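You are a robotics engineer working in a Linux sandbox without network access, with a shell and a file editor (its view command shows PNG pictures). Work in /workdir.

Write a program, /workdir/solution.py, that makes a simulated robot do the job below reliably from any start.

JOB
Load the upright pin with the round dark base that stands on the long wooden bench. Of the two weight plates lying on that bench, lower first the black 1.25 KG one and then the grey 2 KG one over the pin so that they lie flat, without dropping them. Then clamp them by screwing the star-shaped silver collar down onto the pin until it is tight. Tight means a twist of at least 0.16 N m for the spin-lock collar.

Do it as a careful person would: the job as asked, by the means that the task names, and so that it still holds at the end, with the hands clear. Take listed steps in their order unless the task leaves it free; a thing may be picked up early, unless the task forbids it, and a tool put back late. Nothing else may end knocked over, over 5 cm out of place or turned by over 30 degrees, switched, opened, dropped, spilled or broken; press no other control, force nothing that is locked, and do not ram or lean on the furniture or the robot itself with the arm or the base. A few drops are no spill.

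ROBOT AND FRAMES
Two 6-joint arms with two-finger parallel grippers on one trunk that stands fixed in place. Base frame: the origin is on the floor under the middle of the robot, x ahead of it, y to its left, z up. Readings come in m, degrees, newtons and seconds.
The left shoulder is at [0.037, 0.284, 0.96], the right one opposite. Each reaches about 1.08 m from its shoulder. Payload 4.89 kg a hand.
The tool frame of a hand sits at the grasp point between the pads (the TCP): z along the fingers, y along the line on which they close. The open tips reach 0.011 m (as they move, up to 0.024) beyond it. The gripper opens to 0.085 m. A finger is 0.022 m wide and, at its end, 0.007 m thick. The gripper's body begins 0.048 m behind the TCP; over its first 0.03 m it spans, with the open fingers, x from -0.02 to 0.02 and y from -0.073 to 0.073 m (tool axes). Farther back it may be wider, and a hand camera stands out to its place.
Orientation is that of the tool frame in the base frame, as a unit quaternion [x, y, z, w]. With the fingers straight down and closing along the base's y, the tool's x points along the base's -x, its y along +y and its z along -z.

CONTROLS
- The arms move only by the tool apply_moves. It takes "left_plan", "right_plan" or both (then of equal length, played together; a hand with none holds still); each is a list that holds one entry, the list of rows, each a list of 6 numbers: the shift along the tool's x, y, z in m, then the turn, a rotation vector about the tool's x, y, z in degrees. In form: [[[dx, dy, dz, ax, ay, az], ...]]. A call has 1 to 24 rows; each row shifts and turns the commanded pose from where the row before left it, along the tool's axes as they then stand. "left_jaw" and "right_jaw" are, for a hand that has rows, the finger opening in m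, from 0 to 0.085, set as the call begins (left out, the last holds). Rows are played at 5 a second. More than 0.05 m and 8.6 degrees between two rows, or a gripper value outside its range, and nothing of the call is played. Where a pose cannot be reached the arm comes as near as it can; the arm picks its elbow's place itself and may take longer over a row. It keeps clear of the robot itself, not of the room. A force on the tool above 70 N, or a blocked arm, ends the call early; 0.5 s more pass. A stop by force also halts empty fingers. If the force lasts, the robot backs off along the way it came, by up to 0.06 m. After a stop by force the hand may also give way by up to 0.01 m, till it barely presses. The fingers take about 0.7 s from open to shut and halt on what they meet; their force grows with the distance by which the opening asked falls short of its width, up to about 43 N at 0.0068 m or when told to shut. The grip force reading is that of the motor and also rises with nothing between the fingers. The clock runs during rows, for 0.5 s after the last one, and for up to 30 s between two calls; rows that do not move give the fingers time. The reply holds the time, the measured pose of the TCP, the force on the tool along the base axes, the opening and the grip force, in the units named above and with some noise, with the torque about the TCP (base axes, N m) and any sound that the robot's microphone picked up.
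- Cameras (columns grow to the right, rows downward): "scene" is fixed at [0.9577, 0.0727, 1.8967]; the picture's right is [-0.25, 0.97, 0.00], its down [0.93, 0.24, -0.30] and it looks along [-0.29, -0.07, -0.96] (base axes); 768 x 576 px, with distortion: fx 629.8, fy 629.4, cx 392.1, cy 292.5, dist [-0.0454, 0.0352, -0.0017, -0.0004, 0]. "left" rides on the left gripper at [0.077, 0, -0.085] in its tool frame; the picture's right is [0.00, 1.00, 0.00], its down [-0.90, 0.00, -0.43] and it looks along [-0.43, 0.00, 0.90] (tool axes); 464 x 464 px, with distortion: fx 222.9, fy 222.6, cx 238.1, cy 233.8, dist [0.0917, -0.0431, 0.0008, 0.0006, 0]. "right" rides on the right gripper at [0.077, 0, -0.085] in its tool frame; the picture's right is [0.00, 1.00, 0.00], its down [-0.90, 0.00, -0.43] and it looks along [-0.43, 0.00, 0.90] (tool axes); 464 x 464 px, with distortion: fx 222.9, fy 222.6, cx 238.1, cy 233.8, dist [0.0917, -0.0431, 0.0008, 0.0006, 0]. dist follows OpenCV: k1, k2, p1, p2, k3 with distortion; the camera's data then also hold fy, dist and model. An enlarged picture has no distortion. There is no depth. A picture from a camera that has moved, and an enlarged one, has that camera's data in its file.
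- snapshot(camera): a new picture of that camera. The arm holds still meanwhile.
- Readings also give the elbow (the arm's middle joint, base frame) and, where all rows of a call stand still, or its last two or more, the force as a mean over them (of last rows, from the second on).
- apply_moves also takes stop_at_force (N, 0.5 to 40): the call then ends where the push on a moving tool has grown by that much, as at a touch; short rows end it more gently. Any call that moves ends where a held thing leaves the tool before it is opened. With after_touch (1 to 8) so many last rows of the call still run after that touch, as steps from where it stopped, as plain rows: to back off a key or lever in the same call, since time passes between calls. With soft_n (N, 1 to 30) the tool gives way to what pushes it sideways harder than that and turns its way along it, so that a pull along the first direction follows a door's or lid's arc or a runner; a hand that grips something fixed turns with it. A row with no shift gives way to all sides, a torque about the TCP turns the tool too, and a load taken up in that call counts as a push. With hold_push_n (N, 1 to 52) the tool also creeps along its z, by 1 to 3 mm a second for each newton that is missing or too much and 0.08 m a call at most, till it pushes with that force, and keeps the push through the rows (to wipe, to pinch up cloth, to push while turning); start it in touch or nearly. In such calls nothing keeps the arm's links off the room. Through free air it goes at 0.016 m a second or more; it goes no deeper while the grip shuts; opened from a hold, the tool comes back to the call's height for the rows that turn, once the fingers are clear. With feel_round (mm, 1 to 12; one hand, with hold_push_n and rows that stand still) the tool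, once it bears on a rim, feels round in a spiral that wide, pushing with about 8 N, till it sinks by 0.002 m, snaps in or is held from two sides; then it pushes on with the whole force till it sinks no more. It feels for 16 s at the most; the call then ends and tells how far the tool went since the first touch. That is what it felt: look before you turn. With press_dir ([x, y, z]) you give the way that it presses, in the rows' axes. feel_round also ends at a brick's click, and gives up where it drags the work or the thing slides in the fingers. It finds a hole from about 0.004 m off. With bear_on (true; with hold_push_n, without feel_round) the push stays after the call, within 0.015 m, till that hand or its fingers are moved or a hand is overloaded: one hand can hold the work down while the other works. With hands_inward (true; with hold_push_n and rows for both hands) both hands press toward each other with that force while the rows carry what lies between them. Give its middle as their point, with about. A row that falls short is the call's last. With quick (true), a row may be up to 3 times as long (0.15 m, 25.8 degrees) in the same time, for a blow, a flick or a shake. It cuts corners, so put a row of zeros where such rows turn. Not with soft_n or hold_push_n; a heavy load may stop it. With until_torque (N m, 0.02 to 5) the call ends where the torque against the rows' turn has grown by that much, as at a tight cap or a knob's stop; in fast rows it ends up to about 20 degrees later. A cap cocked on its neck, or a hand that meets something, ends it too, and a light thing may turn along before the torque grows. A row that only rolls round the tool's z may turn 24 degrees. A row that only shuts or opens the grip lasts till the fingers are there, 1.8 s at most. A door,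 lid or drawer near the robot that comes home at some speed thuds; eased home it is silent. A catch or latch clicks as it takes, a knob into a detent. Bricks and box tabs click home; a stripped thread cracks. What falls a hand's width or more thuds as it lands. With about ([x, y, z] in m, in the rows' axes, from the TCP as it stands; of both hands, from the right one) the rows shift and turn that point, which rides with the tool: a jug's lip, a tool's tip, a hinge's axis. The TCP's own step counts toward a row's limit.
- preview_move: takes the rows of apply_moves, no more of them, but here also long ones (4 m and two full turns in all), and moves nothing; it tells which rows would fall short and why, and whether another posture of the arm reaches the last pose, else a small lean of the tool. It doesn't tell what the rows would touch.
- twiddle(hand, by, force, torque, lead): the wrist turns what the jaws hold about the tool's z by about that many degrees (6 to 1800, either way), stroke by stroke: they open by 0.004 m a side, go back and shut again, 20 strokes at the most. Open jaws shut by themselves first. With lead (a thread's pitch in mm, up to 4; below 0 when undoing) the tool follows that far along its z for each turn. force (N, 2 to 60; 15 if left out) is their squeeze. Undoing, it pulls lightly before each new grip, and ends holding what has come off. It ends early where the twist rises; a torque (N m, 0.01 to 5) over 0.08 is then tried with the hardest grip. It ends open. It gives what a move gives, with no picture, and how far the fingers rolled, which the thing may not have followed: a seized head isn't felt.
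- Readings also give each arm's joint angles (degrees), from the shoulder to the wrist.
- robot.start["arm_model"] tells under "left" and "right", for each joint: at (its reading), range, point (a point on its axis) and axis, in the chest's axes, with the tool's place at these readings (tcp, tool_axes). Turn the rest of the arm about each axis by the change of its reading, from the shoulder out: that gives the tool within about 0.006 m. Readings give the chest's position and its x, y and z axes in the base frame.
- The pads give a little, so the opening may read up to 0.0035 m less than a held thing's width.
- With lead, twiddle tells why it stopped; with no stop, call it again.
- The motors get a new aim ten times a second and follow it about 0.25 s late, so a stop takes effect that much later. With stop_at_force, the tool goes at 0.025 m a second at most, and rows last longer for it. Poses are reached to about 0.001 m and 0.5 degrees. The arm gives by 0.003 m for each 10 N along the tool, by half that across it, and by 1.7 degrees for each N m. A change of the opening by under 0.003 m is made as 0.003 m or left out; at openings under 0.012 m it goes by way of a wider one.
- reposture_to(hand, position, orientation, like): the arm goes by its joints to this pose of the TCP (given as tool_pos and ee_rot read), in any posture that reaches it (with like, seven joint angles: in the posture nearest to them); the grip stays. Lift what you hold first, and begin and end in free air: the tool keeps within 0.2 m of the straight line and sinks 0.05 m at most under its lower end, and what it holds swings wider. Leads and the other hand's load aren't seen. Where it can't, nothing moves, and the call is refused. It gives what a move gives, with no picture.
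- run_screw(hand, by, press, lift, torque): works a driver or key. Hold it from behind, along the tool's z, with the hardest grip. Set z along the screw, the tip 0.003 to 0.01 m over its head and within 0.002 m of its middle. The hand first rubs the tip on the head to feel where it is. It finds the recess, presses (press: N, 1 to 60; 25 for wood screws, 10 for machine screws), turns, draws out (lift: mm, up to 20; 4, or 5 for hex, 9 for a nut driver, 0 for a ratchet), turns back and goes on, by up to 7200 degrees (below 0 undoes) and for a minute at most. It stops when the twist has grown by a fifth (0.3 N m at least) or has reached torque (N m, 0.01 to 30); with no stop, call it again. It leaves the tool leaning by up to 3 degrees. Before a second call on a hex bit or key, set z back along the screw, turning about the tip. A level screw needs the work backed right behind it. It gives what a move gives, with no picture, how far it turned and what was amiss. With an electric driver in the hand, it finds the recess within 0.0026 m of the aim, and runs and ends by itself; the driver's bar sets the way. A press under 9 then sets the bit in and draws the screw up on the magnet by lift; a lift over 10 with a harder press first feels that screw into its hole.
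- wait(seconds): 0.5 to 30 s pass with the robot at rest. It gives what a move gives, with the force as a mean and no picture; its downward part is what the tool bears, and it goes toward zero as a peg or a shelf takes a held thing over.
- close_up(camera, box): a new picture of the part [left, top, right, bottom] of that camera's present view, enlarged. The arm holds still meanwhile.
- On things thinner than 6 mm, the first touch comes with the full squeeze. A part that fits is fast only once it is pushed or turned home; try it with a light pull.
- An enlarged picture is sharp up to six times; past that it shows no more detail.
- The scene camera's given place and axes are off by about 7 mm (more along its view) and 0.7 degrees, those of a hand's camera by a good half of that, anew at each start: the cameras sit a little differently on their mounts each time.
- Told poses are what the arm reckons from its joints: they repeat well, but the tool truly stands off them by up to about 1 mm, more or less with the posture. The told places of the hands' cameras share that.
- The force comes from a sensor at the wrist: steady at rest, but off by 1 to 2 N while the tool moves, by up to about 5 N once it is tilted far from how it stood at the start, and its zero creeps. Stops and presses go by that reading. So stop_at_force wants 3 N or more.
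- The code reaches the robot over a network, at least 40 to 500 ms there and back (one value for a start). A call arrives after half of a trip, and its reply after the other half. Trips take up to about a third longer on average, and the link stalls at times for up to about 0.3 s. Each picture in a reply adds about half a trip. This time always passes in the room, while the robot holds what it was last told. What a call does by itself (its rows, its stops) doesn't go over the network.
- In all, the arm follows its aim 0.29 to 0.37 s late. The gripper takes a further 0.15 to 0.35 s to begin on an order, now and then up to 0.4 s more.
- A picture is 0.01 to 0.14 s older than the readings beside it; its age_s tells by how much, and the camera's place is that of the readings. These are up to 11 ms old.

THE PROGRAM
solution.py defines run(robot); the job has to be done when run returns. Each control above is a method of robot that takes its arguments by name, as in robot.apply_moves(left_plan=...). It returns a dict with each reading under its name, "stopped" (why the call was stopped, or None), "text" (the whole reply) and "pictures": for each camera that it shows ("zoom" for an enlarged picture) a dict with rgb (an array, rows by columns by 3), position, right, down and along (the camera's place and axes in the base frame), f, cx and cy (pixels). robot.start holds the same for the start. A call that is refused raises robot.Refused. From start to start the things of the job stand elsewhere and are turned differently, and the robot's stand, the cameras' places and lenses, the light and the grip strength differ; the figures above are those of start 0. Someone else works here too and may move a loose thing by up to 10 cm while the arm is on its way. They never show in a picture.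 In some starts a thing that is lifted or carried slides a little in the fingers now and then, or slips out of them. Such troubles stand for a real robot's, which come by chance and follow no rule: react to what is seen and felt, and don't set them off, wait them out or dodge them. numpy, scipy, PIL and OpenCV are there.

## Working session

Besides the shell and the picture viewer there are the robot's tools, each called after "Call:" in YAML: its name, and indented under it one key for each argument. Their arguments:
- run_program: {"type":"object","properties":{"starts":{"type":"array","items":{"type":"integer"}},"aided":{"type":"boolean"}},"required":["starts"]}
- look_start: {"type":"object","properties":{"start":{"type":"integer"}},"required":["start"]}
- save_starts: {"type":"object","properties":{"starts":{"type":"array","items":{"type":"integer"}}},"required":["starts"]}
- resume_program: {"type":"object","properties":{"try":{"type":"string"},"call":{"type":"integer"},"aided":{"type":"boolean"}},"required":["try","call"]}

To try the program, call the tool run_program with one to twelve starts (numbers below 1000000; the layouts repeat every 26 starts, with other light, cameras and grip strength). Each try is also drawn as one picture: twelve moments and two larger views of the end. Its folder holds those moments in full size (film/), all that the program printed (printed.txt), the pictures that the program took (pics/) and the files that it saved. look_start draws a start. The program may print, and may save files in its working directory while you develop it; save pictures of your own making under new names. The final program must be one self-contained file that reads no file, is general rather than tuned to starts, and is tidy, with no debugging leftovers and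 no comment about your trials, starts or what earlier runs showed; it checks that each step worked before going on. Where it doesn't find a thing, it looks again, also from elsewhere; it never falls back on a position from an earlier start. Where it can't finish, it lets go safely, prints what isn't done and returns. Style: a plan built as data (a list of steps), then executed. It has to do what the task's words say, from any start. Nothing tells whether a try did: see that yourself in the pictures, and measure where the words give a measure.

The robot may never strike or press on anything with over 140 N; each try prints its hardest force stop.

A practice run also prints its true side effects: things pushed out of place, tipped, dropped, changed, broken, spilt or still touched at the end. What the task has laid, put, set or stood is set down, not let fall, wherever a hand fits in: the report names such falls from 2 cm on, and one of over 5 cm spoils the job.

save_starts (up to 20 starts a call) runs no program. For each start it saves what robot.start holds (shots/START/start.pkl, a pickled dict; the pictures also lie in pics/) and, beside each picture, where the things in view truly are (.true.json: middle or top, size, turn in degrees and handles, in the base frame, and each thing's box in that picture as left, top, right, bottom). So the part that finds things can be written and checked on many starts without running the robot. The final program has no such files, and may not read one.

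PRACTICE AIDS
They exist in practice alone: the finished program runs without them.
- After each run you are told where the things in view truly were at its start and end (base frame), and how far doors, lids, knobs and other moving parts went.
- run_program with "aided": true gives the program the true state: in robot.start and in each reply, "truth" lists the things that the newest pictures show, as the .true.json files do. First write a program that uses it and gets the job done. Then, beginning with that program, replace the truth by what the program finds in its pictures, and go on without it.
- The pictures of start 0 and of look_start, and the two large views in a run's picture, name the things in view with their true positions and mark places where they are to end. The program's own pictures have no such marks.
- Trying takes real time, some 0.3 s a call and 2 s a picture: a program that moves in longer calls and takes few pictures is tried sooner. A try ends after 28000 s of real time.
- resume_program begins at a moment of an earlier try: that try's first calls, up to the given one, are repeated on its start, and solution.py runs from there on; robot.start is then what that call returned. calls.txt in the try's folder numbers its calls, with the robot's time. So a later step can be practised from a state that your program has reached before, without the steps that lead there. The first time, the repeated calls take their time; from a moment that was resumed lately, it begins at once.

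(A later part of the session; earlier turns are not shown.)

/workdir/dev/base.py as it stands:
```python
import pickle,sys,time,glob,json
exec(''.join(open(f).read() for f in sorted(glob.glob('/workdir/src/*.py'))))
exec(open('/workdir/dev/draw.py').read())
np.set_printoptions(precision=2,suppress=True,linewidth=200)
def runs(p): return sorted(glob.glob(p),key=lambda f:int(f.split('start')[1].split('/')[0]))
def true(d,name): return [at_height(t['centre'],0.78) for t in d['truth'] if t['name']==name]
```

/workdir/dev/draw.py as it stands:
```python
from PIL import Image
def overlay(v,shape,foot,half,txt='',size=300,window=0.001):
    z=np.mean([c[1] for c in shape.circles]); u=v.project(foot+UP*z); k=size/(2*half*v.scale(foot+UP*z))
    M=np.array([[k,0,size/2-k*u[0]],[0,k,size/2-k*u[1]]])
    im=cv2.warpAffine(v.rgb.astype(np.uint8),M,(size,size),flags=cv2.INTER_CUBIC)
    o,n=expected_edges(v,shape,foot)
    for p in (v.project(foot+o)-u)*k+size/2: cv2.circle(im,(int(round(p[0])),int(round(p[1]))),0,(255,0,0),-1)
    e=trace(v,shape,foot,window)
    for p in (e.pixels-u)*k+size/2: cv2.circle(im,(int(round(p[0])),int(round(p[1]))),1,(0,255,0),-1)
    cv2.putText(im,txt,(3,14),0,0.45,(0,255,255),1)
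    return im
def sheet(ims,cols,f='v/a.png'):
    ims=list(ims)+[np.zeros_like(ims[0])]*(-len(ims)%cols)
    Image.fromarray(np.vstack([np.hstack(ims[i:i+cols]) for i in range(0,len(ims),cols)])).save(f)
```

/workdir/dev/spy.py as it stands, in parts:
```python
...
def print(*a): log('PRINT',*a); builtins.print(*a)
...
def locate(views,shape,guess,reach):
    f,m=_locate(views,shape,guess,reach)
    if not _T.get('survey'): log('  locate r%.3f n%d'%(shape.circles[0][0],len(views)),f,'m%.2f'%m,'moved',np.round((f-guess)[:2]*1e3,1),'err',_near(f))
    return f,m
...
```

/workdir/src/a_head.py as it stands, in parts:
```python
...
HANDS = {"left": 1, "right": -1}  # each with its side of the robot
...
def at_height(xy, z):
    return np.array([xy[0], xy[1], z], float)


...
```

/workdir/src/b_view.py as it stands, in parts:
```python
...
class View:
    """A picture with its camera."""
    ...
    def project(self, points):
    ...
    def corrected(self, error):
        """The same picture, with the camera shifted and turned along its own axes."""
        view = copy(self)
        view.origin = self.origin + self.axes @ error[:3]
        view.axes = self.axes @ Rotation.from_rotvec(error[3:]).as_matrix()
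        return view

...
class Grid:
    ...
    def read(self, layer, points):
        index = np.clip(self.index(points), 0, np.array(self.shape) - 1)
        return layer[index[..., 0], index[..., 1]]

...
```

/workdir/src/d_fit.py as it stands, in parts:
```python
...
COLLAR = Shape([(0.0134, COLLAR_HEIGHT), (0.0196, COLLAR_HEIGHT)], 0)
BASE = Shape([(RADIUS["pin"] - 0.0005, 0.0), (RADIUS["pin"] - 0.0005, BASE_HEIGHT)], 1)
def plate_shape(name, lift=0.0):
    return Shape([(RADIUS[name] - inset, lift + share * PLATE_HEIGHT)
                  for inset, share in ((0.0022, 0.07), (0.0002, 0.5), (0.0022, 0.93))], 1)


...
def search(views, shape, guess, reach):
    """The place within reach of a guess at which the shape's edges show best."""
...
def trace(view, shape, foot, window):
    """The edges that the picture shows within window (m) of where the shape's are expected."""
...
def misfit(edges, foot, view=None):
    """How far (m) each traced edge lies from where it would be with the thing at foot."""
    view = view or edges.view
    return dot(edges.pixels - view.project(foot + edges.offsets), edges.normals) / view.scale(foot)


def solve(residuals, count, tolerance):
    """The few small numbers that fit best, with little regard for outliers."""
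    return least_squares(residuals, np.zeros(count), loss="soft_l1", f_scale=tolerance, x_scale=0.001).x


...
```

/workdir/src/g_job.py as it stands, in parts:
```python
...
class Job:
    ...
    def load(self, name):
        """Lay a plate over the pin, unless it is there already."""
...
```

Call:
run_program:
  starts: [18,9,10,11,13,15,16,17,19,20,24,25]
  aided: true

```text
start 18: the program ran to its end; ended at 80 s after 39 calls; force stops 0; side effects: none; picture: runs/019_start18/film.png
truly, at the start (base frame, m): weight plate middle [0.855, 0.34, 0.79], turned -7.0 degrees; loading pin middle [0.863, 0.047, 0.819], turned 40.0 degrees; weight plate middle [0.839, -0.331, 0.79], turned -121.0 degrees
truly, at the end (base frame, m): weight plate middle [0.855, 0.34, 0.79], turned -7.0 degrees; loading pin middle [0.863, 0.047, 0.819], turned 40.0 degrees; weight plate middle [0.839, -0.331, 0.79], turned -121.0 degrees
truly, parts that move: cream keyboard second control key slides from 0 (shut) to 4 (open) mm: -0 at the start, -0 to -0 on the way, -0 at the end; cream keyboard menu key slides from 0 (shut) to 4 (open) mm: -0 at the start, -0 to -0 on the way, -0 at the end; cream keyboard second shift key slides from 0 (shut) to 4 (open) mm: -0 at the start, -0 to -0 on the way, -0 at the end; cream keyboard fn key slides from 0 (shut) to 4 (open) mm: -0 at the start, -0 to -0 on the way, -0 at the end; cream keyboard query key slides from 0 (shut) to 4 (open) mm: -0 at the start, -0 to -0 on the way, -0 at the end; cream keyboard second alt key slides from 0 (shut) to 4 (open) mm: -0 at the start, -0 to -0 on the way, -0 at the end; cream keyboard slash key slides from 0 (shut) to 4 (open) mm: -0 at the start, -0 to -0 on the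 way, -0 at the end; battery tester test button slides from 0 (shut) to 2 (open) mm: -0 at the start, -0 to -0 on the way, -0 at the end
Done.

start 9: the program ran to its end; ended at 89 s after 42 calls; force stops 0; side effects: none; picture: runs/019_start9/film.png
truly, at the start (base frame, m): weight plate middle [0.84, 0.278, 0.79], turned 58.0 degrees; loading pin middle [0.809, 0.052, 0.819], turned -164.0 degrees; weight plate middle [0.842, -0.387, 0.79], turned -151.0 degrees
truly, at the end (base frame, m): weight plate middle [0.84, 0.278, 0.79], turned 58.0 degrees; loading pin middle [0.809, 0.052, 0.819], turned -164.0 degrees; weight plate middle [0.842, -0.387, 0.79], turned -151.0 degrees
truly, parts that move: cream keyboard second control key slides from 0 (shut) to 4 (open) mm: -0 at the start, -0 to -0 on the way, -0 at the end; cream keyboard menu key slides from 0 (shut) to 4 (open) mm: -0 at the start, -0 to -0 on the way, -0 at the end; cream keyboard second shift key slides from 0 (shut) to 4 (open) mm: -0 at the start, -0 to -0 on the way, -0 at the end; cream keyboard fn key slides from 0 (shut) to 4 (open) mm: -0 at the start, -0 to -0 on the way, -0 at the end; cream keyboard second alt key slides from 0 (shut) to 4 (open) mm: -0 at the start, -0 to -0 on the way, -0 at the end; cream keyboard query key slides from 0 (shut) to 4 (open) mm: -0 at the start, -0 to -0 on the way, -0 at the end; cream keyboard slash key slides from 0 (shut) to 4 (open) mm: -0 at the start, -0 to -0 on the way, -0 at the end; cream keyboard quote key slides from 0 (shut) to 4 (open) mm: -0 at the start, -0 to -0 on the way, -0 at the end
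Done.

start 10: the program ran to its end; ended at 75 s after 39 calls; force stops 0; side effects: none; picture: runs/019_start10/film.png
truly, at the start (base frame, m): weight plate middle [0.822, 0.408, 0.79], turned -76.0 degrees; loading pin middle [0.828, 0.161, 0.819], turned -53.0 degrees; weight plate middle [0.766, -0.336, 0.79], turned 64.0 degrees; spin-lock collar middle [0.87, -0.02, 0.791], turned -90.0 degrees
truly, at the end (base frame, m): weight plate middle [0.822, 0.408, 0.79], turned -76.0 degrees; loading pin middle [0.828, 0.161, 0.819], turned -53.0 degrees; weight plate middle [0.766, -0.336, 0.79], turned 64.0 degrees
truly, parts that move: cream keyboard second control key slides from 0 (shut) to 4 (open) mm: -0 at the start, -0 to -0 on the way, -0 at the end; cream keyboard menu key slides from 0 (shut) to 4 (open) mm: -0 at the start, -0 to -0 on the way, -0 at the end; cream keyboard fn key slides from 0 (shut) to 4 (open) mm: -0 at the start, -0 to -0 on the way, -0 at the end; cream keyboard second shift key slides from 0 (shut) to 4 (open) mm: -0 at the start, -0 to -0 on the way, -0 at the end; cream keyboard second alt key slides from 0 (shut) to 4 (open) mm: -0 at the start, -0 to -0 on the way, -0 at the end; cream keyboard query key slides from 0 (shut) to 4 (open) mm: -0 at the start, -0 to -0 on the way, -0 at the end; cream keyboard dot key slides from 0 (shut) to 4 (open) mm: -0 at the start, -0 to -0 on the way, -0 at the end; cream keyboard quote key slides from 0 (shut) to 4 (open) mm: -0 at the start, -0 to -0 on the way, -0 at the end
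Done.

start 11: the program ran to its end; ended at 81 s after 39 calls; force stops 0; side effects: none; picture: runs/019_start11/film.png
truly, at the start (base frame, m): weight plate middle [0.799, 0.412, 0.79], turned -129.0 degrees; loading pin middle [0.795, 0.086, 0.819], turned -73.0 degrees; weight plate middle [0.767, -0.387, 0.79], turned 66.0 degrees
truly, at the end (base frame, m): weight plate middle [0.799, 0.412, 0.79], turned -129.0 degrees; loading pin middle [0.795, 0.086, 0.819], turned -73.0 degrees; weight plate middle [0.767, -0.387, 0.79], turned 66.0 degrees
truly, parts that move: cream keyboard second control key slides from 0 (shut) to 4 (open) mm: -0 at the start, -0 to -0 on the way, -0 at the end; cream keyboard menu key slides from 0 (shut) to 4 (open) mm: -0 at the start, -0 to -0 on the way, -0 at the end; cream keyboard second shift key slides from 0 (shut) to 4 (open) mm: -0 at the start, -0 to -0 on the way, -0 at the end; cream keyboard fn key slides from 0 (shut) to 4 (open) mm: -0 at the start, -0 to -0 on the way, -0 at the end; cream keyboard second alt key slides from 0 (shut) to 4 (open) mm: -0 at the start, -0 to -0 on the way, -0 at the end; cream keyboard query key slides from 0 (shut) to 4 (open) mm: -0 at the start, -0 to -0 on the way, -0 at the end; cream keyboard slash key slides from 0 (shut) to 4 (open) mm: -0 at the start, -0 to -0 on the way, -0 at the end; battery tester test button slides from 0 (shut) to 2 (open) mm: -0 at the start, -0 to -0 on the way, -0 at the end
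Done.

start 13: the program ran to its end; ended at 76 s after 39 calls; force stops 0; side effects: none; picture: runs/019_start13/film.png
truly, at the start (base frame, m): weight plate middle [0.831, 0.324, 0.79], turned 26.0 degrees; loading pin middle [0.755, 0.031, 0.819], turned -37.0 degrees; weight plate middle [0.83, -0.225, 0.79], turned -52.0 degrees; cream keyboard fn key middle [0.976, 0.247, 0.806], slid to -0.0 (shut 0.0, open 0.004); cream keyboard second alt key middle [0.976, 0.27, 0.806], slid to -0.0 (shut 0.0, open 0.004); cream keyboard menu key middle [0.976, 0.223, 0.806], slid to -0.0 (shut 0.0, open 0.004); cream keyboard second control key middle [0.976, 0.199, 0.806], slid to -0.0 (shut 0.0, open 0.004); spin-lock collar middle [0.87, -0.07, 0.791], turned -90.0 degrees; cream keyboard space key middle [0.976, 0.342, 0.806], slid to -0.0 (shut 0.0, open 0.004); cream keyboard query key middle [0.995, 0.249, 0.806], slid to -0.0 (shut 0.0, open 0.004); cream keyboard dot key middle [0.995, 0.268, 0.806], slid to -0.0 (shut 0.0, open 0.004); cream keyboard comma key middle [0.995, 0.287, 0.806], slid to -0.0 (shut 0.0, open 0.004); cream keyboard second shift key middle [0.995, 0.213, 0.806], slid to -0.0 (shut 0.0, open 0.004); cream keyboard m key middle [0.995, 0.306, 0.806], slid to -0.0 (shut 0.0, open 0.004); thumb screw middle [0.97, 0.15, 0.786], turned 30.0 degrees; cream keyboard n key middle [0.995, 0.325, 0.806], slid to -0.0 (shut 0.0, open 0.004)
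truly, at the end (base frame, m): weight plate middle [0.831, 0.324, 0.79], turned 26.0 degrees; loading pin middle [0.755, 0.031, 0.819], turned -37.0 degrees; weight plate middle [0.83, -0.225, 0.79], turned -52.0 degrees
truly, parts that move: cream keyboard fn key slides from 0 (shut) to 4 (open) mm: -0 at the start, -0 to -0 on the way, -0 at the end; cream keyboard second alt key slides from 0 (shut) to 4 (open) mm: -0 at the start, -0 to -0 on the way, -0 at the end; cream keyboard menu key slides from 0 (shut) to 4 (open) mm: -0 at the start, -0 to -0 on the way, -0 at the end; cream keyboard second control key slides from 0 (shut) to 4 (open) mm: -0 at the start, -0 to -0 on the way, -0 at the end; cream keyboard space key slides from 0 (shut) to 4 (open) mm: -0 at the start, -0 to -0 on the way, -0 at the end; cream keyboard query key slides from 0 (shut) to 4 (open) mm: -0 at the start, -0 to -0 on the way, -0 at the end; cream keyboard dot key slides from 0 (shut) to 4 (open) mm: -0 at the start, -0 to -0 on the way, -0 at the end; cream keyboard comma key slides from 0 (shut) to 4 (open) mm: -0 at the start, -0 to -0 on the way, -0 at the end
Done.

start 15: the program ran to its end; ended at 124 s after 55 calls; force stops 0; side effects: none; picture: runs/019_start15/film.png
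truly, at the start (base frame, m): weight plate middle [0.745, 0.381, 0.79], turned -179.0 degrees; loading pin middle [0.846, 0.06, 0.819], turned 31.0 degrees; weight plate middle [0.702, -0.463, 0.79], turned 92.0 degrees; spin-lock collar middle [0.82, -0.07, 0.791], turned -90.0 degrees
truly, at the end (base frame, m): weight plate middle [0.745, 0.381, 0.79], turned -179.0 degrees; loading pin middle [0.828, 0.153, 0.819], turned 31.0 degrees; weight plate middle [0.702, -0.463, 0.79], turned 92.0 degrees
truly, parts that move: cream keyboard fn key slides from 0 (shut) to 4 (open) mm: -0 at the start, -0 to -0 on the way, -0 at the end; cream keyboard second alt key slides from 0 (shut) to 4 (open) mm: -0 at the start, -0 to -0 on the way, -0 at the end; cream keyboard menu key slides from 0 (shut) to 4 (open) mm: -0 at the start, -0 to -0 on the way, -0 at the end; cream keyboard second control key slides from 0 (shut) to 4 (open) mm: -0 at the start, -0 to -0 on the way, -0 at the end; cream keyboard second shift key slides from 0 (shut) to 4 (open) mm: -0 at the start, -0 to -0 on the way, -0 at the end; cream keyboard query key slides from 0 (shut) to 4 (open) mm: -0 at the start, -0 to -0 on the way, -0 at the end; cream keyboard slash key slides from 0 (shut) to 4 (open) mm: -0 at the start, -0 to -0 on the way, -0 at the end; battery tester test button slides from 0 (shut) to 2 (open) mm: -0 at the start, -0 to -0 on the way, -0 at the end
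calibrate the hand cameras: the views of the pin's base do not agree
Done.

start 16: the program ran to its end; ended at 82 s after 39 calls; force stops 0; side effects: none; picture: runs/019_start16/film.png
truly, at the start (base frame, m): weight plate middle [0.806, 0.4, 0.79], turned -71.0 degrees; loading pin middle [0.738, 0.06, 0.819], turned 162.0 degrees; weight plate middle [0.821, -0.454, 0.79], turned -94.0 degrees
truly, at the end (base frame, m): weight plate middle [0.806, 0.4, 0.79], turned -71.0 degrees; loading pin middle [0.738, 0.06, 0.819], turned 162.0 degrees; weight plate middle [0.821, -0.454, 0.79], turned -94.0 degrees
truly, parts that move: cream keyboard second control key slides from 0 (shut) to 4 (open) mm: -0 at the start, -0 to -0 on the way, -0 at the end; cream keyboard menu key slides from 0 (shut) to 4 (open) mm: -0 at the start, -0 to -0 on the way, -0 at the end; cream keyboard fn key slides from 0 (shut) to 4 (open) mm: -0 at the start, -0 to -0 on the way, -0 at the end; cream keyboard second shift key slides from 0 (shut) to 4 (open) mm: -0 at the start, -0 to -0 on the way, -0 at the end; cream keyboard second alt key slides from 0 (shut) to 4 (open) mm: -0 at the start, -0 to -0 on the way, -0 at the end; cream keyboard query key slides from 0 (shut) to 4 (open) mm: -0 at the start, -0 to -0 on the way, -0 at the end; cream keyboard dot key slides from 0 (shut) to 4 (open) mm: -0 at the start, -0 to -0 on the way, -0 at the end; cream keyboard quote key slides from 0 (shut) to 4 (open) mm: -0 at the start, -0 to -0 on the way, -0 at the end
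Done.

start 17: the program ran to its end; ended at 87 s after 39 calls; force stops 0; side effects: none; picture: runs/019_start17/film.png
truly, at the start (base frame, m): weight plate middle [0.824, 0.403, 0.79], turned 92.0 degrees; loading pin middle [0.782, 0.133, 0.819], turned -26.0 degrees; weight plate middle [0.838, -0.386, 0.79], turned -172.0 degrees; cream keyboard alt key middle [0.976, 0.413, 0.806], slid to -0.0 (shut 0.0, open 0.004); cream keyboard sys key middle [0.976, 0.437, 0.806], slid to -0.0 (shut 0.0, open 0.004); cream keyboard control key middle [0.976, 0.46, 0.806], slid to -0.0 (shut 0.0, open 0.004); cream keyboard space key middle [0.976, 0.342, 0.806], slid to -0.0 (shut 0.0, open 0.004); cream keyboard x key middle [0.995, 0.401, 0.806], slid to -0.0 (shut 0.0, open 0.004); cream keyboard z key middle [0.995, 0.42, 0.806], slid to -0.0 (shut 0.0, open 0.004); cream keyboard c key middle [0.995, 0.382, 0.806], slid to -0.0 (shut 0.0, open 0.004); cream keyboard shift key middle [0.995, 0.451, 0.806], slid to -0.0 (shut 0.0, open 0.004); cream keyboard v key middle [0.995, 0.363, 0.806], slid to -0.0 (shut 0.0, open 0.004); cream keyboard b key middle [0.995, 0.344, 0.806], slid to -0.0 (shut 0.0, open 0.004); thumb screw middle [0.965, 0.52, 0.786], turned 70.0 degrees; cream keyboard second alt key middle [0.976, 0.27, 0.806], slid to -0.0 (shut 0.0, open 0.004); cream keyboard n key middle [0.995, 0.325, 0.806], slid to -0.0 (shut 0.0, open 0.004)
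truly, at the end (base frame, m): weight plate middle [0.824, 0.403, 0.79], turned 92.0 degrees; loading pin middle [0.782, 0.133, 0.819], turned -26.0 degrees; weight plate middle [0.838, -0.386, 0.79], turned -172.0 degrees
truly, parts that move: cream keyboard alt key slides from 0 (shut) to 4 (open) mm: -0 at the start, -0 to -0 on the way, -0 at the end; cream keyboard sys key slides from 0 (shut) to 4 (open) mm: -0 at the start, -0 to -0 on the way, -0 at the end; cream keyboard control key slides from 0 (shut) to 4 (open) mm: -0 at the start, -0 to -0 on the way, -0 at the end; cream keyboard space key slides from 0 (shut) to 4 (open) mm: -0 at the start, -0 to -0 on the way, -0 at the end; cream keyboard x key slides from 0 (shut) to 4 (open) mm: -0 at the start, -0 to -0 on the way, -0 at the end; cream keyboard z key slides from 0 (shut) to 4 (open) mm: -0 at the start, -0 to -0 on the way, -0 at the end; cream keyboard c key slides from 0 (shut) to 4 (open) mm: -0 at the start, -0 to -0 on the way, -0 at the end; cream keyboard shift key slides from 0 (shut) to 4 (open) mm: -0 at the start, -0 to -0 on the way, -0 at the end
Done.

start 19: the program ran to its end; ended at 97 s after 39 calls; force stops 0; side effects: none; picture: runs/019_start19/film.png
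truly, at the start (base frame, m): weight plate middle [0.764, 0.318, 0.79], turned 22.0 degrees; loading pin middle [0.757, 0.022, 0.819], turned -151.0 degrees; weight plate middle [0.823, -0.33, 0.79], turned -162.0 degrees; spin-lock collar middle [0.87, -0.12, 0.791], turned -90.0 degrees
truly, at the end (base frame, m): weight plate middle [0.764, 0.318, 0.79], turned 22.0 degrees; loading pin middle [0.757, 0.022, 0.819], turned -151.0 degrees; weight plate middle [0.823, -0.33, 0.79], turned -162.0 degrees
truly, parts that move: cream keyboard second control key slides from 0 (shut) to 4 (open) mm: -0 at the start, -0 to -0 on the way, -0 at the end; cream keyboard menu key slides from 0 (shut) to 4 (open) mm: -0 at the start, -0 to -0 on the way, -0 at the end; cream keyboard fn key slides from 0 (shut) to 4 (open) mm: -0 at the start, -0 to -0 on the way, -0 at the end; cream keyboard second shift key slides from 0 (shut) to 4 (open) mm: -0 at the start, -0 to -0 on the way, -0 at the end; cream keyboard second alt key slides from 0 (shut) to 4 (open) mm: -0 at the start, -0 to -0 on the way, -0 at the end; cream keyboard query key slides from 0 (shut) to 4 (open) mm: -0 at the start, -0 to -0 on the way, -0 at the end; cream keyboard dot key slides from 0 (shut) to 4 (open) mm: -0 at the start, -0 to -0 on the way, -0 at the end; cream keyboard quote key slides from 0 (shut) to 4 (open) mm: -0 at the start, -0 to -0 on the way, -0 at the end
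Done.

start 20: the program ran to its end; ended at 82 s after 39 calls; force stops 0; side effects: none; picture: runs/019_start20/film.png
truly, at the start (base frame, m): weight plate middle [0.814, 0.32, 0.79], turned 147.0 degrees; loading pin middle [0.737, -0.024, 0.819], turned 163.0 degrees; weight plate middle [0.781, -0.275, 0.79], turned -55.0 degrees; spin-lock collar middle [0.87, -0.07, 0.791], turned -90.0 degrees
truly, at the end (base frame, m): weight plate middle [0.814, 0.32, 0.79], turned 147.0 degrees; loading pin middle [0.737, -0.024, 0.819], turned 163.0 degrees; weight plate middle [0.781, -0.275, 0.79], turned -55.0 degrees
truly, parts that move: cream keyboard second control key slides from 0 (shut) to 4 (open) mm: -0 at the start, -0 to -0 on the way, -0 at the end; cream keyboard menu key slides from 0 (shut) to 4 (open) mm: -0 at the start, -0 to -0 on the way, -0 at the end; cream keyboard second shift key slides from 0 (shut) to 4 (open) mm: -0 at the start, -0 to -0 on the way, -0 at the end; cream keyboard fn key slides from 0 (shut) to 4 (open) mm: -0 at the start, -0 to -0 on the way, -0 at the end; battery tester test button slides from 0 (shut) to 2 (open) mm: -0 at the start, -0 to -0 on the way, -0 at the end; cream keyboard second alt key slides from 0 (shut) to 4 (open) mm: -0 at the start, -0 to -0 on the way, -0 at the end; cream keyboard query key slides from 0 (shut) to 4 (open) mm: -0 at the start, -0 to -0 on the way, -0 at the end; cream keyboard space key slides from 0 (shut) to 4 (open) mm: -0 at the start, -0 to -0 on the way, -0 at the end
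Done.

start 24: the program ran to its end; ended at 72 s after 39 calls; force stops 0; side effects: none; picture: runs/019_start24/film.png
truly, at the start (base frame, m): weight plate middle [0.82, 0.312, 0.79], turned 95.0 degrees; loading pin middle [0.808, 0.097, 0.819], turned 34.0 degrees; weight plate middle [0.817, -0.451, 0.79], turned -34.0 degrees; spin-lock collar middle [0.87, -0.07, 0.791], turned -90.0 degrees
truly, at the end (base frame, m): weight plate middle [0.82, 0.312, 0.79], turned 95.0 degrees; loading pin middle [0.808, 0.097, 0.819], turned 34.0 degrees; weight plate middle [0.817, -0.451, 0.79], turned -34.0 degrees
truly, parts that move: cream keyboard second control key slides from 0 (shut) to 4 (open) mm: -0 at the start, -0 to -0 on the way, -0 at the end; cream keyboard menu key slides from 0 (shut) to 4 (open) mm: -0 at the start, -0 to -0 on the way, -0 at the end; cream keyboard fn key slides from 0 (shut) to 4 (open) mm: -0 at the start, -0 to -0 on the way, -0 at the end; cream keyboard second shift key slides from 0 (shut) to 4 (open) mm: -0 at the start, -0 to -0 on the way, -0 at the end; cream keyboard second alt key slides from 0 (shut) to 4 (open) mm: -0 at the start, -0 to -0 on the way, -0 at the end; cream keyboard query key slides from 0 (shut) to 4 (open) mm: -0 at the start, -0 to -0 on the way, -0 at the end; cream keyboard dot key slides from 0 (shut) to 4 (open) mm: -0 at the start, -0 to -0 on the way, -0 at the end; cream keyboard quote key slides from 0 (shut) to 4 (open) mm: -0 at the start, -0 to -0 on the way, -0 at the end
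Done.

start 25: the program ran to its end; ended at 82 s after 39 calls; force stops 0; side effects: none; picture: runs/019_start25/film.png
truly, at the start (base frame, m): weight plate middle [0.782, 0.398, 0.79], turned -103.0 degrees; loading pin middle [0.808, 0.034, 0.819], turned -71.0 degrees; weight plate middle [0.828, -0.48, 0.79], turned -155.0 degrees; cream keyboard space key middle [0.976, 0.292, 0.806], slid to -0.0 (shut 0.0, open 0.004); cream keyboard second alt key middle [0.976, 0.22, 0.806], slid to -0.0 (shut 0.0, open 0.004)
truly, at the end (base frame, m): weight plate middle [0.782, 0.398, 0.79], turned -103.0 degrees; loading pin middle [0.808, 0.034, 0.819], turned -71.0 degrees; weight plate middle [0.828, -0.48, 0.79], turned -155.0 degrees
truly, parts that move: cream keyboard space key slides from 0 (shut) to 4 (open) mm: -0 at the start, -0 to -0 on the way, -0 at the end; cream keyboard second alt key slides from 0 (shut) to 4 (open) mm: -0 at the start, -0 to -0 on the way, -0 at the end; cream keyboard second control key slides from 0 (shut) to 4 (open) mm: -0 at the start, -0 to -0 on the way, -0 at the end; cream keyboard menu key slides from 0 (shut) to 4 (open) mm: -0 at the start, -0 to -0 on the way, -0 at the end; cream keyboard fn key slides from 0 (shut) to 4 (open) mm: -0 at the start, -0 to -0 on the way, -0 at the end; cream keyboard second shift key slides from 0 (shut) to 4 (open) mm: -0 at the start, -0 to -0 on the way, -0 at the end; cream keyboard query key slides from 0 (shut) to 4 (open) mm: -0 at the start, -0 to -0 on the way, -0 at the end; cream keyboard dot key slides from 0 (shut) to 4 (open) mm: -0 at the start, -0 to -0 on the way, -0 at the end
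Done.
```

```bash
cd /workdir; for r in runs/019_*; do echo $r; grep -E ' locate |calibrate \[|FAIL|PRINT' $r/log.txt | cut -c13-150; done; cat > dev/t1.py <<'E'
exec(open('dev/base.py').read())
ims=[]
for r in ['runs/019_start18']:
    D=pickle.load(open(r+'/data.pkl','rb'))
    for d in D:
        if d['ctx'] in('find_plate','find_pin'):
            v=View(d['pic']).corrected(d['err'])
            ts=[t for t in d['things'] if t[0]==('P' if d['ctx']=='find_plate' else 'pin')]
            t=min(ts,key=lambda t:np.linalg.norm(v.project(np.array(t[1]))-v.rgb.shape[0]/2)); t=at_height(t[1],d['bench'])
            sh=plate_shape('black' if t[1]>0 else 'grey') if d['ctx']=='find_plate' else BASE
            p,q=locate([v],sh,t,0.02)
            ims.append(overlay(v,sh,p,0.1,'%s q%.2f'%((p-t)[:2]*1e3,q),520,0.002))
sheet(ims,3)
E
python dev/t1.py
```

```text
runs/019_start10
  calibrate [-5.6 -0.1 -1.4] [ 0.04 -0.21 -0.05] [0.8285 0.1616 0.78  ] pin[0.5 0.6]
  calibrate [ 1.6 -2.2 -1.2] [-0.01 -0.22 -0.01] [0.8279 0.1609 0.7802] pin[-0.1 -0.1]
  locate r0.078 n1 [0.8224 0.4085 0.7801] m1.00 moved [1.1 1.2] err P[0.4 0.5]
  locate r0.076 n1 [ 0.7661 -0.3362  0.7801] m0.93 moved [ 0.9 -0.3] err P[ 0.1 -0.2]
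  locate r0.050 n1 [0.8287 0.1616 0.7801] m1.00 moved [0.  0.6] err pin[0.7 0.6]
  locate r0.013 n1 [ 0.87   -0.02    0.7801] m0.95 moved [ 2.5 -3.2] err col[-0. -0.]
PRINT Done.
runs/019_start11
  calibrate [-0.7  1.5 -1.3] [-0.43 -0.25 -0.08] [0.7952 0.0864 0.78  ] pin[0.2 0.4]
  calibrate [-1.  -0.2 -3.1] [-0.19  0.35 -0.03] [0.7947 0.0861 0.7796] pin[-0.3  0.1]
  locate r0.078 n1 [0.7991 0.4126 0.7798] m1.00 moved [0.5 1.7] err P[0.1 0.6]
  locate r0.076 n1 [ 0.7664 -0.3866  0.7798] m1.00 moved [1.3 0.4] err P[-0.6  0.4]
  locate r0.050 n1 [0.7955 0.0864 0.7798] m1.00 moved [-0.1  1.1] err pin[0.5 0.4]
  locate r0.013 n1 [ 0.8695 -0.0196  0.7798] m0.94 moved [ 0.1 -1. ] err col[-0.5  0.4]
PRINT Done.
runs/019_start13
  calibrate [ 3.9  1.1 -1.5] [-0.16  0.58  0.12] [0.7547 0.0314 0.7805] pin[-0.3  0.4]
  calibrate [1.  2.7 7.7] [ 0.04  0.04 -0.16] [0.7545 0.0319 0.7793] pin[-0.5  0.9]
  locate r0.078 n1 [0.8309 0.3243 0.7799] m1.00 moved [2.8 0.5] err P[-0.1  0.3]
  locate r0.076 n1 [ 0.8292 -0.224   0.7799] m1.00 moved [ 0.9 -0.1] err P[-0.8  1. ]
  locate r0.050 n1 [0.7547 0.0315 0.7799] m1.00 moved [-1.2  1.2] err pin[-0.3  0.5]
  locate r0.013 n1 [ 0.8697 -0.0695  0.7799] m0.97 moved [-1.6 -2.4] err col[-0.3  0.5]
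PRINT Done.
runs/019_start15
PRINT calibrate the hand cameras: the views of the pin's base do not agree
  calibrate [-0.1  0.8 -5.6] [-0.08  0.37  0.04] [0.8283 0.1524 0.7801] pin[ 0.3 -0.6]
  calibrate [1.3 0.4 2.9] [-0.25 -0.43 -0.  ] [0.8282 0.153  0.7792] pin[ 0.2 -0. ]
  locate r0.078 n1 [0.7455 0.3807 0.7797] m1.00 moved [0.9 0.6] err P[ 0.5 -0.3]
  locate r0.076 n1 [ 0.7018 -0.4633  0.7797] m0.97 moved [0.6 0.4] err P[-0.2 -0.3]
  locate r0.050 n1 [0.8285 0.1526 0.7797] m1.00 moved [0.  0.2] err pin[ 0.5 -0.4]
  locate r0.013 n1 [ 0.82   -0.0698  0.7797] m0.94 moved [-0.8  1.1] err col[-0.   0.2]
PRINT Done.
runs/019_start16
  calibrate [ 1.  -3.6 -1.4] [ 0.06 -0.17 -0.06] [0.7386 0.0604 0.7795] pin[0.6 0.4]
  calibrate [ 2.9 -3.6 -1.2] [ 0.04  0.01 -0.12] [0.7378 0.0602 0.7803] pin[-0.2  0.2]
  locate r0.078 n1 [0.8058 0.4004 0.7799] m1.00 moved [0.7 0.8] err P[-0.2  0.4]
  locate r0.076 n1 [ 0.8212 -0.4538  0.7799] m0.99 moved [0.5 0.4] err P[0.2 0.2]
  locate r0.050 n1 [0.7382 0.0606 0.7799] m1.00 moved [-0.8  0.9] err pin[0.2 0.6]
  locate r0.013 n1 [ 0.87   -0.0696  0.7799] m0.95 moved [-1.2 -0.5] err col[-0.   0.4]
PRINT Done.
runs/019_start17
  calibrate [0.5 0.5 8. ] [0.04 0.17 0.01] [0.7819 0.133  0.7799] pin[-0.1  0. ]
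  calibrate [-1.8  0.4  0.6] [-0.47 -0.17  0.04] [0.7821 0.1333 0.7803] pin[0.1 0.3]
  locate r0.078 n1 [0.8235 0.4029 0.7801] m1.00 moved [1.4 0.1] err P[-0.5 -0.1]
  locate r0.076 n1 [ 0.8385 -0.3864  0.7801] m0.94 moved [1.5 0.4] err P[ 0.5 -0.4]
  locate r0.050 n1 [0.7819 0.133  0.7801] m1.00 moved [0.5 0.1] err pin[-0.1  0. ]
  locate r0.013 n1 [ 0.8702 -0.0697  0.7801] m0.94 moved [ 2.7 -2.5] err col[0.2 0.3]
PRINT Done.
runs/019_start18
  calibrate [-7.  -0.8 -1.7] [-0.02  0.29  0.17] [0.8625 0.046  0.7802] pin[-0.5 -1. ]
  calibrate [ 0.7 -1.7  0.5] [-0.12  0.17 -0.01] [0.8631 0.0464 0.7796] pin[ 0.1 -0.6]
  locate r0.078 n1 [0.8551 0.339  0.7799] m0.89 moved [2.3 1.9] err P[ 0.1 -1. ]
  locate r0.076 n1 [ 0.8388 -0.3314  0.7799] m0.99 moved [ 1.8 -0.4] err P[-0.2 -0.4]
  locate r0.050 n1 [0.863  0.0461 0.7799] m0.96 moved [ 0.  -0.4] err pin[-0.  -0.9]
  locate r0.013 n1 [ 0.8701 -0.0707  0.7799] m0.93 moved [0.7 0.6] err col[ 0.1 -0.7]
PRINT Done.
runs/019_start19
  calibrate [-1.8 -3.2 -0.5] [-0.13 -0.08 -0.05] [0.7571 0.0225 0.7799] pin[0.1 0.5]
  calibrate [ 0.3  0.1 -1.6] [ 0.38 -0.07  0.  ] [0.7574 0.0232 0.7807] pin[0.4 1.2]
  locate r0.078 n1 [0.7637 0.3186 0.7803] m1.00 moved [-0.3  1.2] err P[-0.3  0.6]
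  locate r0.076 n1 [ 0.8236 -0.3292  0.7803] m1.00 moved [1.4 0.6] err P[0.6 0.8]
  locate r0.050 n1 [0.7572 0.0223 0.7803] m1.00 moved [-1.  1.] err pin[0.2 0.3]
  locate r0.013 n1 [ 0.8707 -0.1185  0.7803] m0.96 moved [3.2 1. ] err col[0.7 1.5]
PRINT Done.
runs/019_start20
  calibrate [0.5 0.8 1.4] [-0.54  0.19  0.07] [ 0.7375 -0.0241  0.7804] pin[ 0.5 -0.1]
  calibrate [1.7 1.1 2.6] [-0.28  0.66  0.09] [ 0.7368 -0.024   0.7797] pin[-0.2  0. ]
  locate r0.078 n1 [0.8141 0.3195 0.78  ] m1.00 moved [0.6 1.3] err P[ 0.1 -0.5]
  locate r0.076 n1 [ 0.7807 -0.2751  0.78  ] m0.92 moved [0.7 1.2] err P[-0.3 -0.1]
  locate r0.050 n1 [ 0.7367 -0.0242  0.78  ] m1.00 moved [-1.7  1.6] err pin[-0.3 -0.2]
  locate r0.013 n1 [ 0.8694 -0.0698  0.78  ] m0.95 moved [-1.9 -0.6] err col[-0.6  0.2]
PRINT Done.
runs/019_start24
  calibrate [ 0.5 -1.9  7.6] [-0.72 -0.02 -0.08] [0.8086 0.097  0.7801] pin[ 0.6 -0. ]
  calibrate [-3.3  0.4  0.1] [-0.38 -0.1   0.04] [0.8079 0.0971 0.781 ] pin[-0.1  0.1]
  locate r0.078 n1 [0.8204 0.3116 0.7805] m1.00 moved [0.3 0.4] err P[ 0.4 -0.4]
  locate r0.076 n1 [ 0.8172 -0.4508  0.7805] m1.00 moved [-0.1 -0.6] err P[0.2 0.2]
  locate r0.050 n1 [0.8085 0.0969 0.7805] m1.00 moved [1.7 0.4] err pin[ 0.5 -0.1]
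  locate r0.013 n1 [ 0.8701 -0.0697  0.7805] m0.97 moved [-1.2 -2.6] err col[0.1 0.3]
PRINT Done.
runs/019_start25
  calibrate [-1.7 -0.2  2.3] [ 0.1  -0.04  0.05] [0.8089 0.034  0.7802] pin[ 0.9 -0. ]
  calibrate [-1.   1.6  4.5] [-0.2  -0.25  0.01] [0.8082 0.0339 0.7799] pin[ 0.2 -0.1]
  locate r0.078 n1 [0.7824 0.3981 0.7801] m1.00 moved [1.7 0.6] err P[0.4 0.1]
  locate r0.076 n1 [ 0.8275 -0.4804  0.7801] m1.00 moved [1.4 1.3] err P[-0.5 -0.4]
  locate r0.050 n1 [0.809  0.0338 0.7801] m1.00 moved [-2.1  0.2] err pin[ 1.  -0.2]
  locate r0.013 n1 [ 0.8701 -0.12    0.7801] m0.99 moved [ 0.7 -4.1] err col[ 0.1 -0. ]
PRINT Done.
runs/019_start9
  calibrate [ 1.5 -3.3  8. ] [-0.14  0.06 -0.17] [0.8083 0.0518 0.7783] pin[-0.7 -0.2]
  calibrate [-2.4  1.2  0.9] [ 0.11 -0.03 -0.03] [0.809  0.0516 0.7803] pin[-0.  -0.4]
  locate r0.078 n1 [0.8386 0.2775 0.7793] m1.00 moved [0.8 0.3] err P[-1.4 -0.5]
  locate r0.076 n1 [ 0.8421 -0.3874  0.7793] m1.00 moved [ 1.4 -0.2] err P[ 0.1 -0.4]
  locate r0.050 n1 [0.8081 0.052  0.7793] m0.99 moved [0.3 0.2] err pin[-0.9 -0. ]
  locate r0.013 n1 [ 0.8706 -0.0702  0.7793] m0.98 moved [ 3.2 -3.1] err col[ 0.6 -0.2]
PRINT Done.
```

View /workdir/v/a.png

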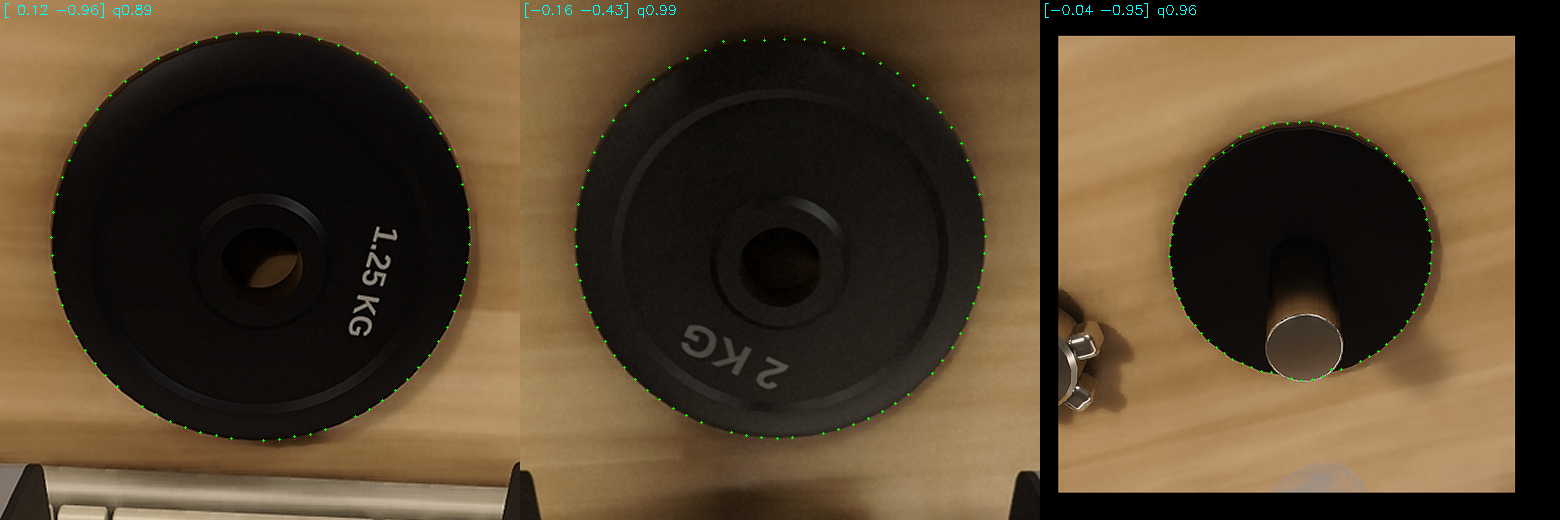

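```bash
cd /workdir; cat > dev/t1.py <<'E'
exec(open('dev/base.py').read())
for r in runs('runs/019_start*/data.pkl'):
    D=pickle.load(open(r,'rb'))
    for d in D:
        if d['ctx'] in('find_plate','find_pin'):
            v=View(d['pic']).corrected(d['err'])
            ts=[t for t in d['things'] if t[0]==('P' if d['ctx']=='find_plate' else 'pin')]
            t=min(ts,key=lambda t:np.linalg.norm(v.project(np.array(t[1]))-v.rgb.shape[0]/2)); t=at_height(t[1],d['bench'])
            sh=plate_shape('black' if t[1]>0 else 'grey') if d['ctx']=='find_plate' else BASE
            p,q=locate([v],sh,t,0.02)
            e=trace(v,sh,p,0.003); m=misfit(e,p)*1e3
            print(r[9:16],d['hand'][0],d['ctx'],'q%.2f n%d mean %.2f sd %.2f'%(q,len(m),m.mean(),m.std()),np.round(m[::6],1), (p-t)[:2]*1e3)
E
python dev/t1.py
```

```text
start9/ l find_plate q1.00 n72 mean -0.23 sd 0.19 [-0.3 -0.2 -0.3 -0.4 -0.4 -0.4 -0.  -0.8 -0.1 -0.4 -0.2 -0.9] [-1.36 -0.46]
start9/ r find_plate q1.00 n72 mean 0.32 sd 0.35 [ 0.6  0.2  0.3  0.5  0.   0.1  0.6  0.7  0.8 -0.3 -0.7 -0. ] [ 0.09 -0.36]
start9/ l find_pin q0.99 n72 mean -0.23 sd 0.28 [-0.2 -0.3 -0.1 -0.2 -0.5 -0.4 -0.2  0.  -0.4 -0.3  0.   0.3] [-0.85 -0.03]
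start10 l find_plate q1.00 n72 mean -0.53 sd 0.28 [-0.5 -0.8 -0.8 -0.9 -0.9 -0.7 -0.3 -0.7 -0.4 -0.4 -0.2 -0.7] [0.43 0.47]
start10 r find_plate q0.93 n72 mean -0.42 sd 0.39 [-0.3 -0.3 -0.4 -0.6 -0.6 -0.5  0.1 -0.4 -2.1 -0.2 -1.3  0. ] [ 0.15 -0.17]
start10 l find_pin q1.00 n72 mean -0.42 sd 0.19 [-0.3 -0.5 -0.5 -0.5 -0.6 -0.6 -0.5 -0.  -0.4 -0.5 -0.4 -0. ] [0.72 0.65]
start11 l find_plate q1.00 n72 mean -0.24 sd 0.19 [-0.2 -0.4 -0.3 -0.3 -0.4 -0.3 -0.2 -0.8 -0.1 -0.3 -0.2 -0.9] [0.07 0.59]
start11 r find_plate q1.00 n72 mean 0.02 sd 0.20 [ 0.1 -0.   0.   0.  -0.2 -0.2  0.3  0.2  0.1 -0.2 -0.4  0.3] [-0.63  0.44]
start11 l find_pin q1.00 n72 mean -0.25 sd 0.20 [-0.2 -0.3 -0.3 -0.3 -0.5 -0.4 -0.3 -0.1 -0.2 -0.5 -0.   0. ] [0.49 0.44]
start13 l find_plate q1.00 n72 mean -0.09 sd 0.17 [ 0.1 -0.  -0.2 -0.1 -0.1 -0.2 -0.2  0.2 -0.1 -0.3 -0.  -0.2] [-0.12  0.29]
start13 r find_plate q1.00 n72 mean 0.10 sd 0.25 [-0.   0.   0.1  0.1  0.   0.1  0.6 -0.1  0.  -0.2  0.2 -0. ] [-0.76  0.99]
start13 l find_pin q1.00 n72 mean -0.14 sd 0.18 [-0.1 -0.3 -0.3 -0.1 -0.1 -0.2 -0.1  0.1  0.2 -0.1 -0.2 -0.1] [-0.27  0.55]
start15 l find_plate q1.00 n72 mean -0.51 sd 0.26 [-0.6 -0.7 -0.7 -0.7 -0.7 -0.7 -0.2 -0.4 -0.3 -0.2 -0.3 -0.1] [ 0.54 -0.27]
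start15 r find_plate q0.97 n72 mean -0.19 sd 0.29 [-0.   0.   0.1 -0.2 -0.4 -0.4  0.1  0.3 -0.  -0.2  0.1 -0.2] [-0.22 -0.27]
start15 l find_pin q0.99 n72 mean -0.35 sd 0.23 [-0.3 -0.5 -0.5 -0.5 -0.6 -0.2 -0.   0.2 -0.3 -0.8 -0.4 -0.2] [ 0.52 -0.42]
start16 l find_plate q1.00 n72 mean -0.12 sd 0.15 [-0.2 -0.1 -0.1 -0.  -0.  -0.2  0.1 -0.1 -0.2  0.  -0.1 -0.4] [-0.18  0.41]
start16 r find_plate q0.99 n72 mean -0.24 sd 0.25 [ 0.1 -0.2 -0.3 -0.4 -0.4 -0.5 -0.2  0.1  0.1 -0.2 -0.  -0.6] [0.18 0.24]
start16 l find_pin q1.00 n72 mean -0.17 sd 0.14 [-0.  -0.1 -0.2 -0.2 -0.2 -0.4 -0.1  0.1 -0.1 -0.1 -0.3  0.1] [0.25 0.56]
start17 l find_plate q1.00 n72 mean -0.03 sd 0.16 [-0.1  0.  -0.   0.1  0.  -0.   0.2 -0.2 -0.   0.1 -0.1 -0.5] [-0.54 -0.09]
start17 r find_plate q0.94 n72 mean -0.50 sd 0.40 [-0.2 -0.6 -0.7 -0.5 -0.9 -0.7 -0.6 -0.1 -0.2 -1.3 -0.3 -0.1] [ 0.52 -0.4 ]
start17 l find_pin q1.00 n72 mean -0.09 sd 0.18 [-0.1 -0.2  0.1  0.  -0.2 -0.2 -0.1  0.1 -0.2 -0.2 -0.   0.3] [-0.14  0.01]
start18 l find_plate q0.89 n72 mean -0.73 sd 0.39 [-0.8 -1.1 -1.2 -1.1 -1.2 -0.9 -0.4 -0.4 -0.1 -0.3  0.1 -1.1] [ 0.12 -0.96]
start18 r find_plate q0.99 n72 mean -0.37 sd 0.31 [-0.1 -0.4 -0.4 -0.4 -0.6 -0.7 -0.4  0.1 -0.  -1.1 -0.3  0. ] [-0.16 -0.43]
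start18 l find_pin q0.96 n72 mean -0.48 sd 0.52 [-0.4 -0.7 -0.8  0.8 -0.6 -0.4 -0.1 -0.4  0.2 -0.2 -0.2 -0.3] [-0.04 -0.95]
start19 l find_plate q1.00 n72 mean -0.32 sd 0.19 [-0.4 -0.5 -0.3 -0.4 -0.5 -0.6 -0.1 -0.2 -0.2 -0.3 -0.1 -0.9] [-0.31  0.58]
start19 r find_plate q1.00 n72 mean 0.33 sd 0.23 [ 0.5  0.5  0.4  0.4  0.2  0.2  0.6  0.4  0.2  0.2 -0.2  0.4] [0.62 0.82]
start19 l find_pin q1.00 n72 mean -0.23 sd 0.19 [ 0.1 -0.1 -0.2 -0.4 -0.4 -0.4 -0.2 -0.  -0.4 -0.4 -0.4  0.2] [0.18 0.32]
start20 l find_plate q1.00 n72 mean -0.03 sd 0.19 [ 0.1 -0.1 -0.1 -0.  -0.1 -0.1  0.1  0.1  0.2 -0.1  0.4 -0.8] [ 0.15 -0.45]
start20 r find_plate q0.92 n71 mean -0.33 sd 0.53 [-0.1 -0.3 -0.3 -0.4 -0.4 -0.4 -0.3  0.3 -0.5  2.4  0.  -0.4] [-0.29 -0.08]
start20 r find_pin q1.00 n72 mean -0.30 sd 0.17 [-0.3 -0.4 -0.4 -0.5 -0.3 -0.3 -0.1  0.1 -0.6 -0.4 -0.3 -0.2] [-0.27 -0.19]
start24 l find_plate q1.00 n72 mean -0.01 sd 0.13 [-0.2 -0.   0.1 -0.  -0.  -0.1  0.1 -0.2  0.  -0.2  0.1 -0.3] [ 0.38 -0.39]
start24 r find_plate q1.00 n72 mean -0.31 sd 0.26 [-0.1 -0.1 -0.4 -0.5 -0.7 -0.5 -0.3  0.  -0.2  0.  -0.2 -0.6] [0.22 0.2 ]
start24 l find_pin q1.00 n72 mean -0.21 sd 0.20 [ 0.1 -0.1 -0.1 -0.3 -0.4 -0.4 -0.3  0.  -0.3 -0.6 -0.1  0.3] [ 0.5  -0.06]
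start25 l find_plate q1.00 n72 mean -0.03 sd 0.20 [ 0.1 -0.1 -0.  -0.1 -0.1 -0.2  0.2 -0.6  0.  -0.2  0.1 -0.7] [0.44 0.06]
start25 r find_plate q1.00 n72 mean 0.18 sd 0.22 [ 0.4  0.3  0.2  0.2 -0.  -0.   0.5  0.3  0.2 -0.   0.2 -0.2] [-0.52 -0.4 ]
start25 l find_pin q1.00 n72 mean -0.09 sd 0.21 [-0.1 -0.2 -0.2 -0.2 -0.3 -0.3 -0.1  0.  -0.3 -0.5 -0.2 -0. ] [ 1.04 -0.2 ]
```

```bash
cd /workdir; cat > dev/t2.py <<'E'
exec(open('dev/base.py').read())
def corrected(self, error):
    view = copy(self)
    view.origin = self.origin + self.axes @ error[:3]
    view.axes = self.axes @ Rotation.from_rotvec(error[3:6]).as_matrix()
    if len(error)>6: view.focal=self.focal*(1+error[6])
    return view
View.corrected=corrected
def calibrate(views, shape, guess, fd, rd):
    feet, error = [search([view], shape, guess, 0.025) for view in views], np.zeros(7)
    start = np.median(feet, 0)
    for window in (0.005, 0.002, 0.002):
        traced = [trace(view.corrected(error), shape, foot, window) for view, foot in zip(views, feet)]
        def misfits(x):
            return [misfit(edges, start + x[7:10], view.corrected(x[:7])) - x[10] for edges, view in zip(traced, views)]
        doubt = np.array([0.004] * 3 + [0.007] * 3 + [fd]+ [0.1, 0.1, 0.02, rd])
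        x = solve(lambda x: np.concatenate(misfits(x) + [0.001 * x / doubt]), 11, 0.0003)
        error, feet = x[:7], [start + x[7:10]] * len(views)
    return error, feet[0], x[10]
DS=[pickle.load(open(r,'rb')) for r in runs('runs/019_start*/data.pkl')]
for fd,rd in ((1e-6,0.0003),(0.01,0.0003),(0.01,0.0001),(0.02,0.00005)):
    E=[];M=[];F=[];Z=[]
    for D in DS:
        cal=[d for d in D if d['control']=='close_up' and d['ctx'] is None][-10:]
        err={};hs=[]
        for h in HANDS:
            c=[d for d in cal if d['hand']==h]; t=at_height([t for t in c[-1]['things'] if t[0]=='pin'][0][1],0.78)
            err[h],f,rr=calibrate([View(d['pic']) for d in c],BASE,t,fd,rd); hs.append(f[2]); F.append(err[h][6]*100); Z.append((f[2]-0.78)*1e3)
        bench=np.mean(hs)
        for d in D:
            if d['ctx'] in('find_plate','find_pin','find_collar'):
                v=View(d['pic']).corrected(err[d['hand']])
                ts=[t for t in d['things'] if t[0]=={'find_plate':'P','find_pin':'pin','find_collar':'col'}[d['ctx']]]
                t=min(ts,key=lambda t:np.linalg.norm(v.project(np.array(t[1]))-v.rgb.shape[0]/2)); t=at_height(t[1],bench)
                sh=plate_shape('black' if t[1]>0 else 'grey') if d['ctx']=='find_plate' else BASE if d['ctx']=='find_pin' else COLLAR
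                p,q=locate([v],sh,t,0.01); E.append((p-t)[:2]*1e3)
                if d['ctx']=='find_plate': M.append(misfit(trace(v,sh,p,0.003),p).mean()*1e3)
    E=np.array(E); print(fd,rd,'rms',np.sqrt((E**2).sum(1).mean()).round(2),'max',np.linalg.norm(E,axis=1).max().round(2),'radius mean/sd',np.mean(M).round(2),np.std(M).round(2),'z',np.mean(Z).round(2),np.std(Z).round(2),'\n f%',np.array(F))
E
python dev/t2.py
```

```text
1e-06 0.0003 rms 0.67 max 1.63 radius mean/sd -0.18 0.26 z -0.04 0.54 
 f% [ 0. -0. -0. -0. -0.  0.  0.  0. -0. -0. -0. -0. -0.  0. -0.  0.  0. -0.  0.  0.  0. -0. -0.  0.]
0.01 0.0003 rms 0.67 max 1.62 radius mean/sd -0.16 0.26 z -0.03 0.54 
 f% [ 0.27 -0.25 -0.24 -0.14 -0.12  0.03  0.01  0.01 -0.12 -0.02 -0.1  -0.22 -0.08  0.03 -0.15  0.01  0.1  -0.18  0.03  0.02  0.35 -0.03 -0.25  0.02]
0.01 0.0001 rms 0.68 max 1.62 radius mean/sd 0.22 0.15 z -0.05 0.54 
 f% [ 0.16 -0.41 -0.86 -0.64 -0.51 -0.09 -0.22 -0.02 -0.56 -0.13 -0.15 -0.64 -0.15 -0.65 -0.91 -0.43 -0.01 -0.19 -0.09 -0.2   0.26 -0.68 -0.31 -0.03]
0.02 5e-05 rms 0.68 max 1.61 radius mean/sd 0.24 0.15 z -0.04 0.54 
 f% [ 0.42 -0.69 -1.28 -1.04 -0.96 -0.23 -0.47 -0.02 -1.13 -0.32 -0.33 -0.95 -0.34 -0.99 -1.61 -0.68 -0.03 -0.38 -0.2  -0.45  0.59 -0.98 -0.67 -0.04]
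```

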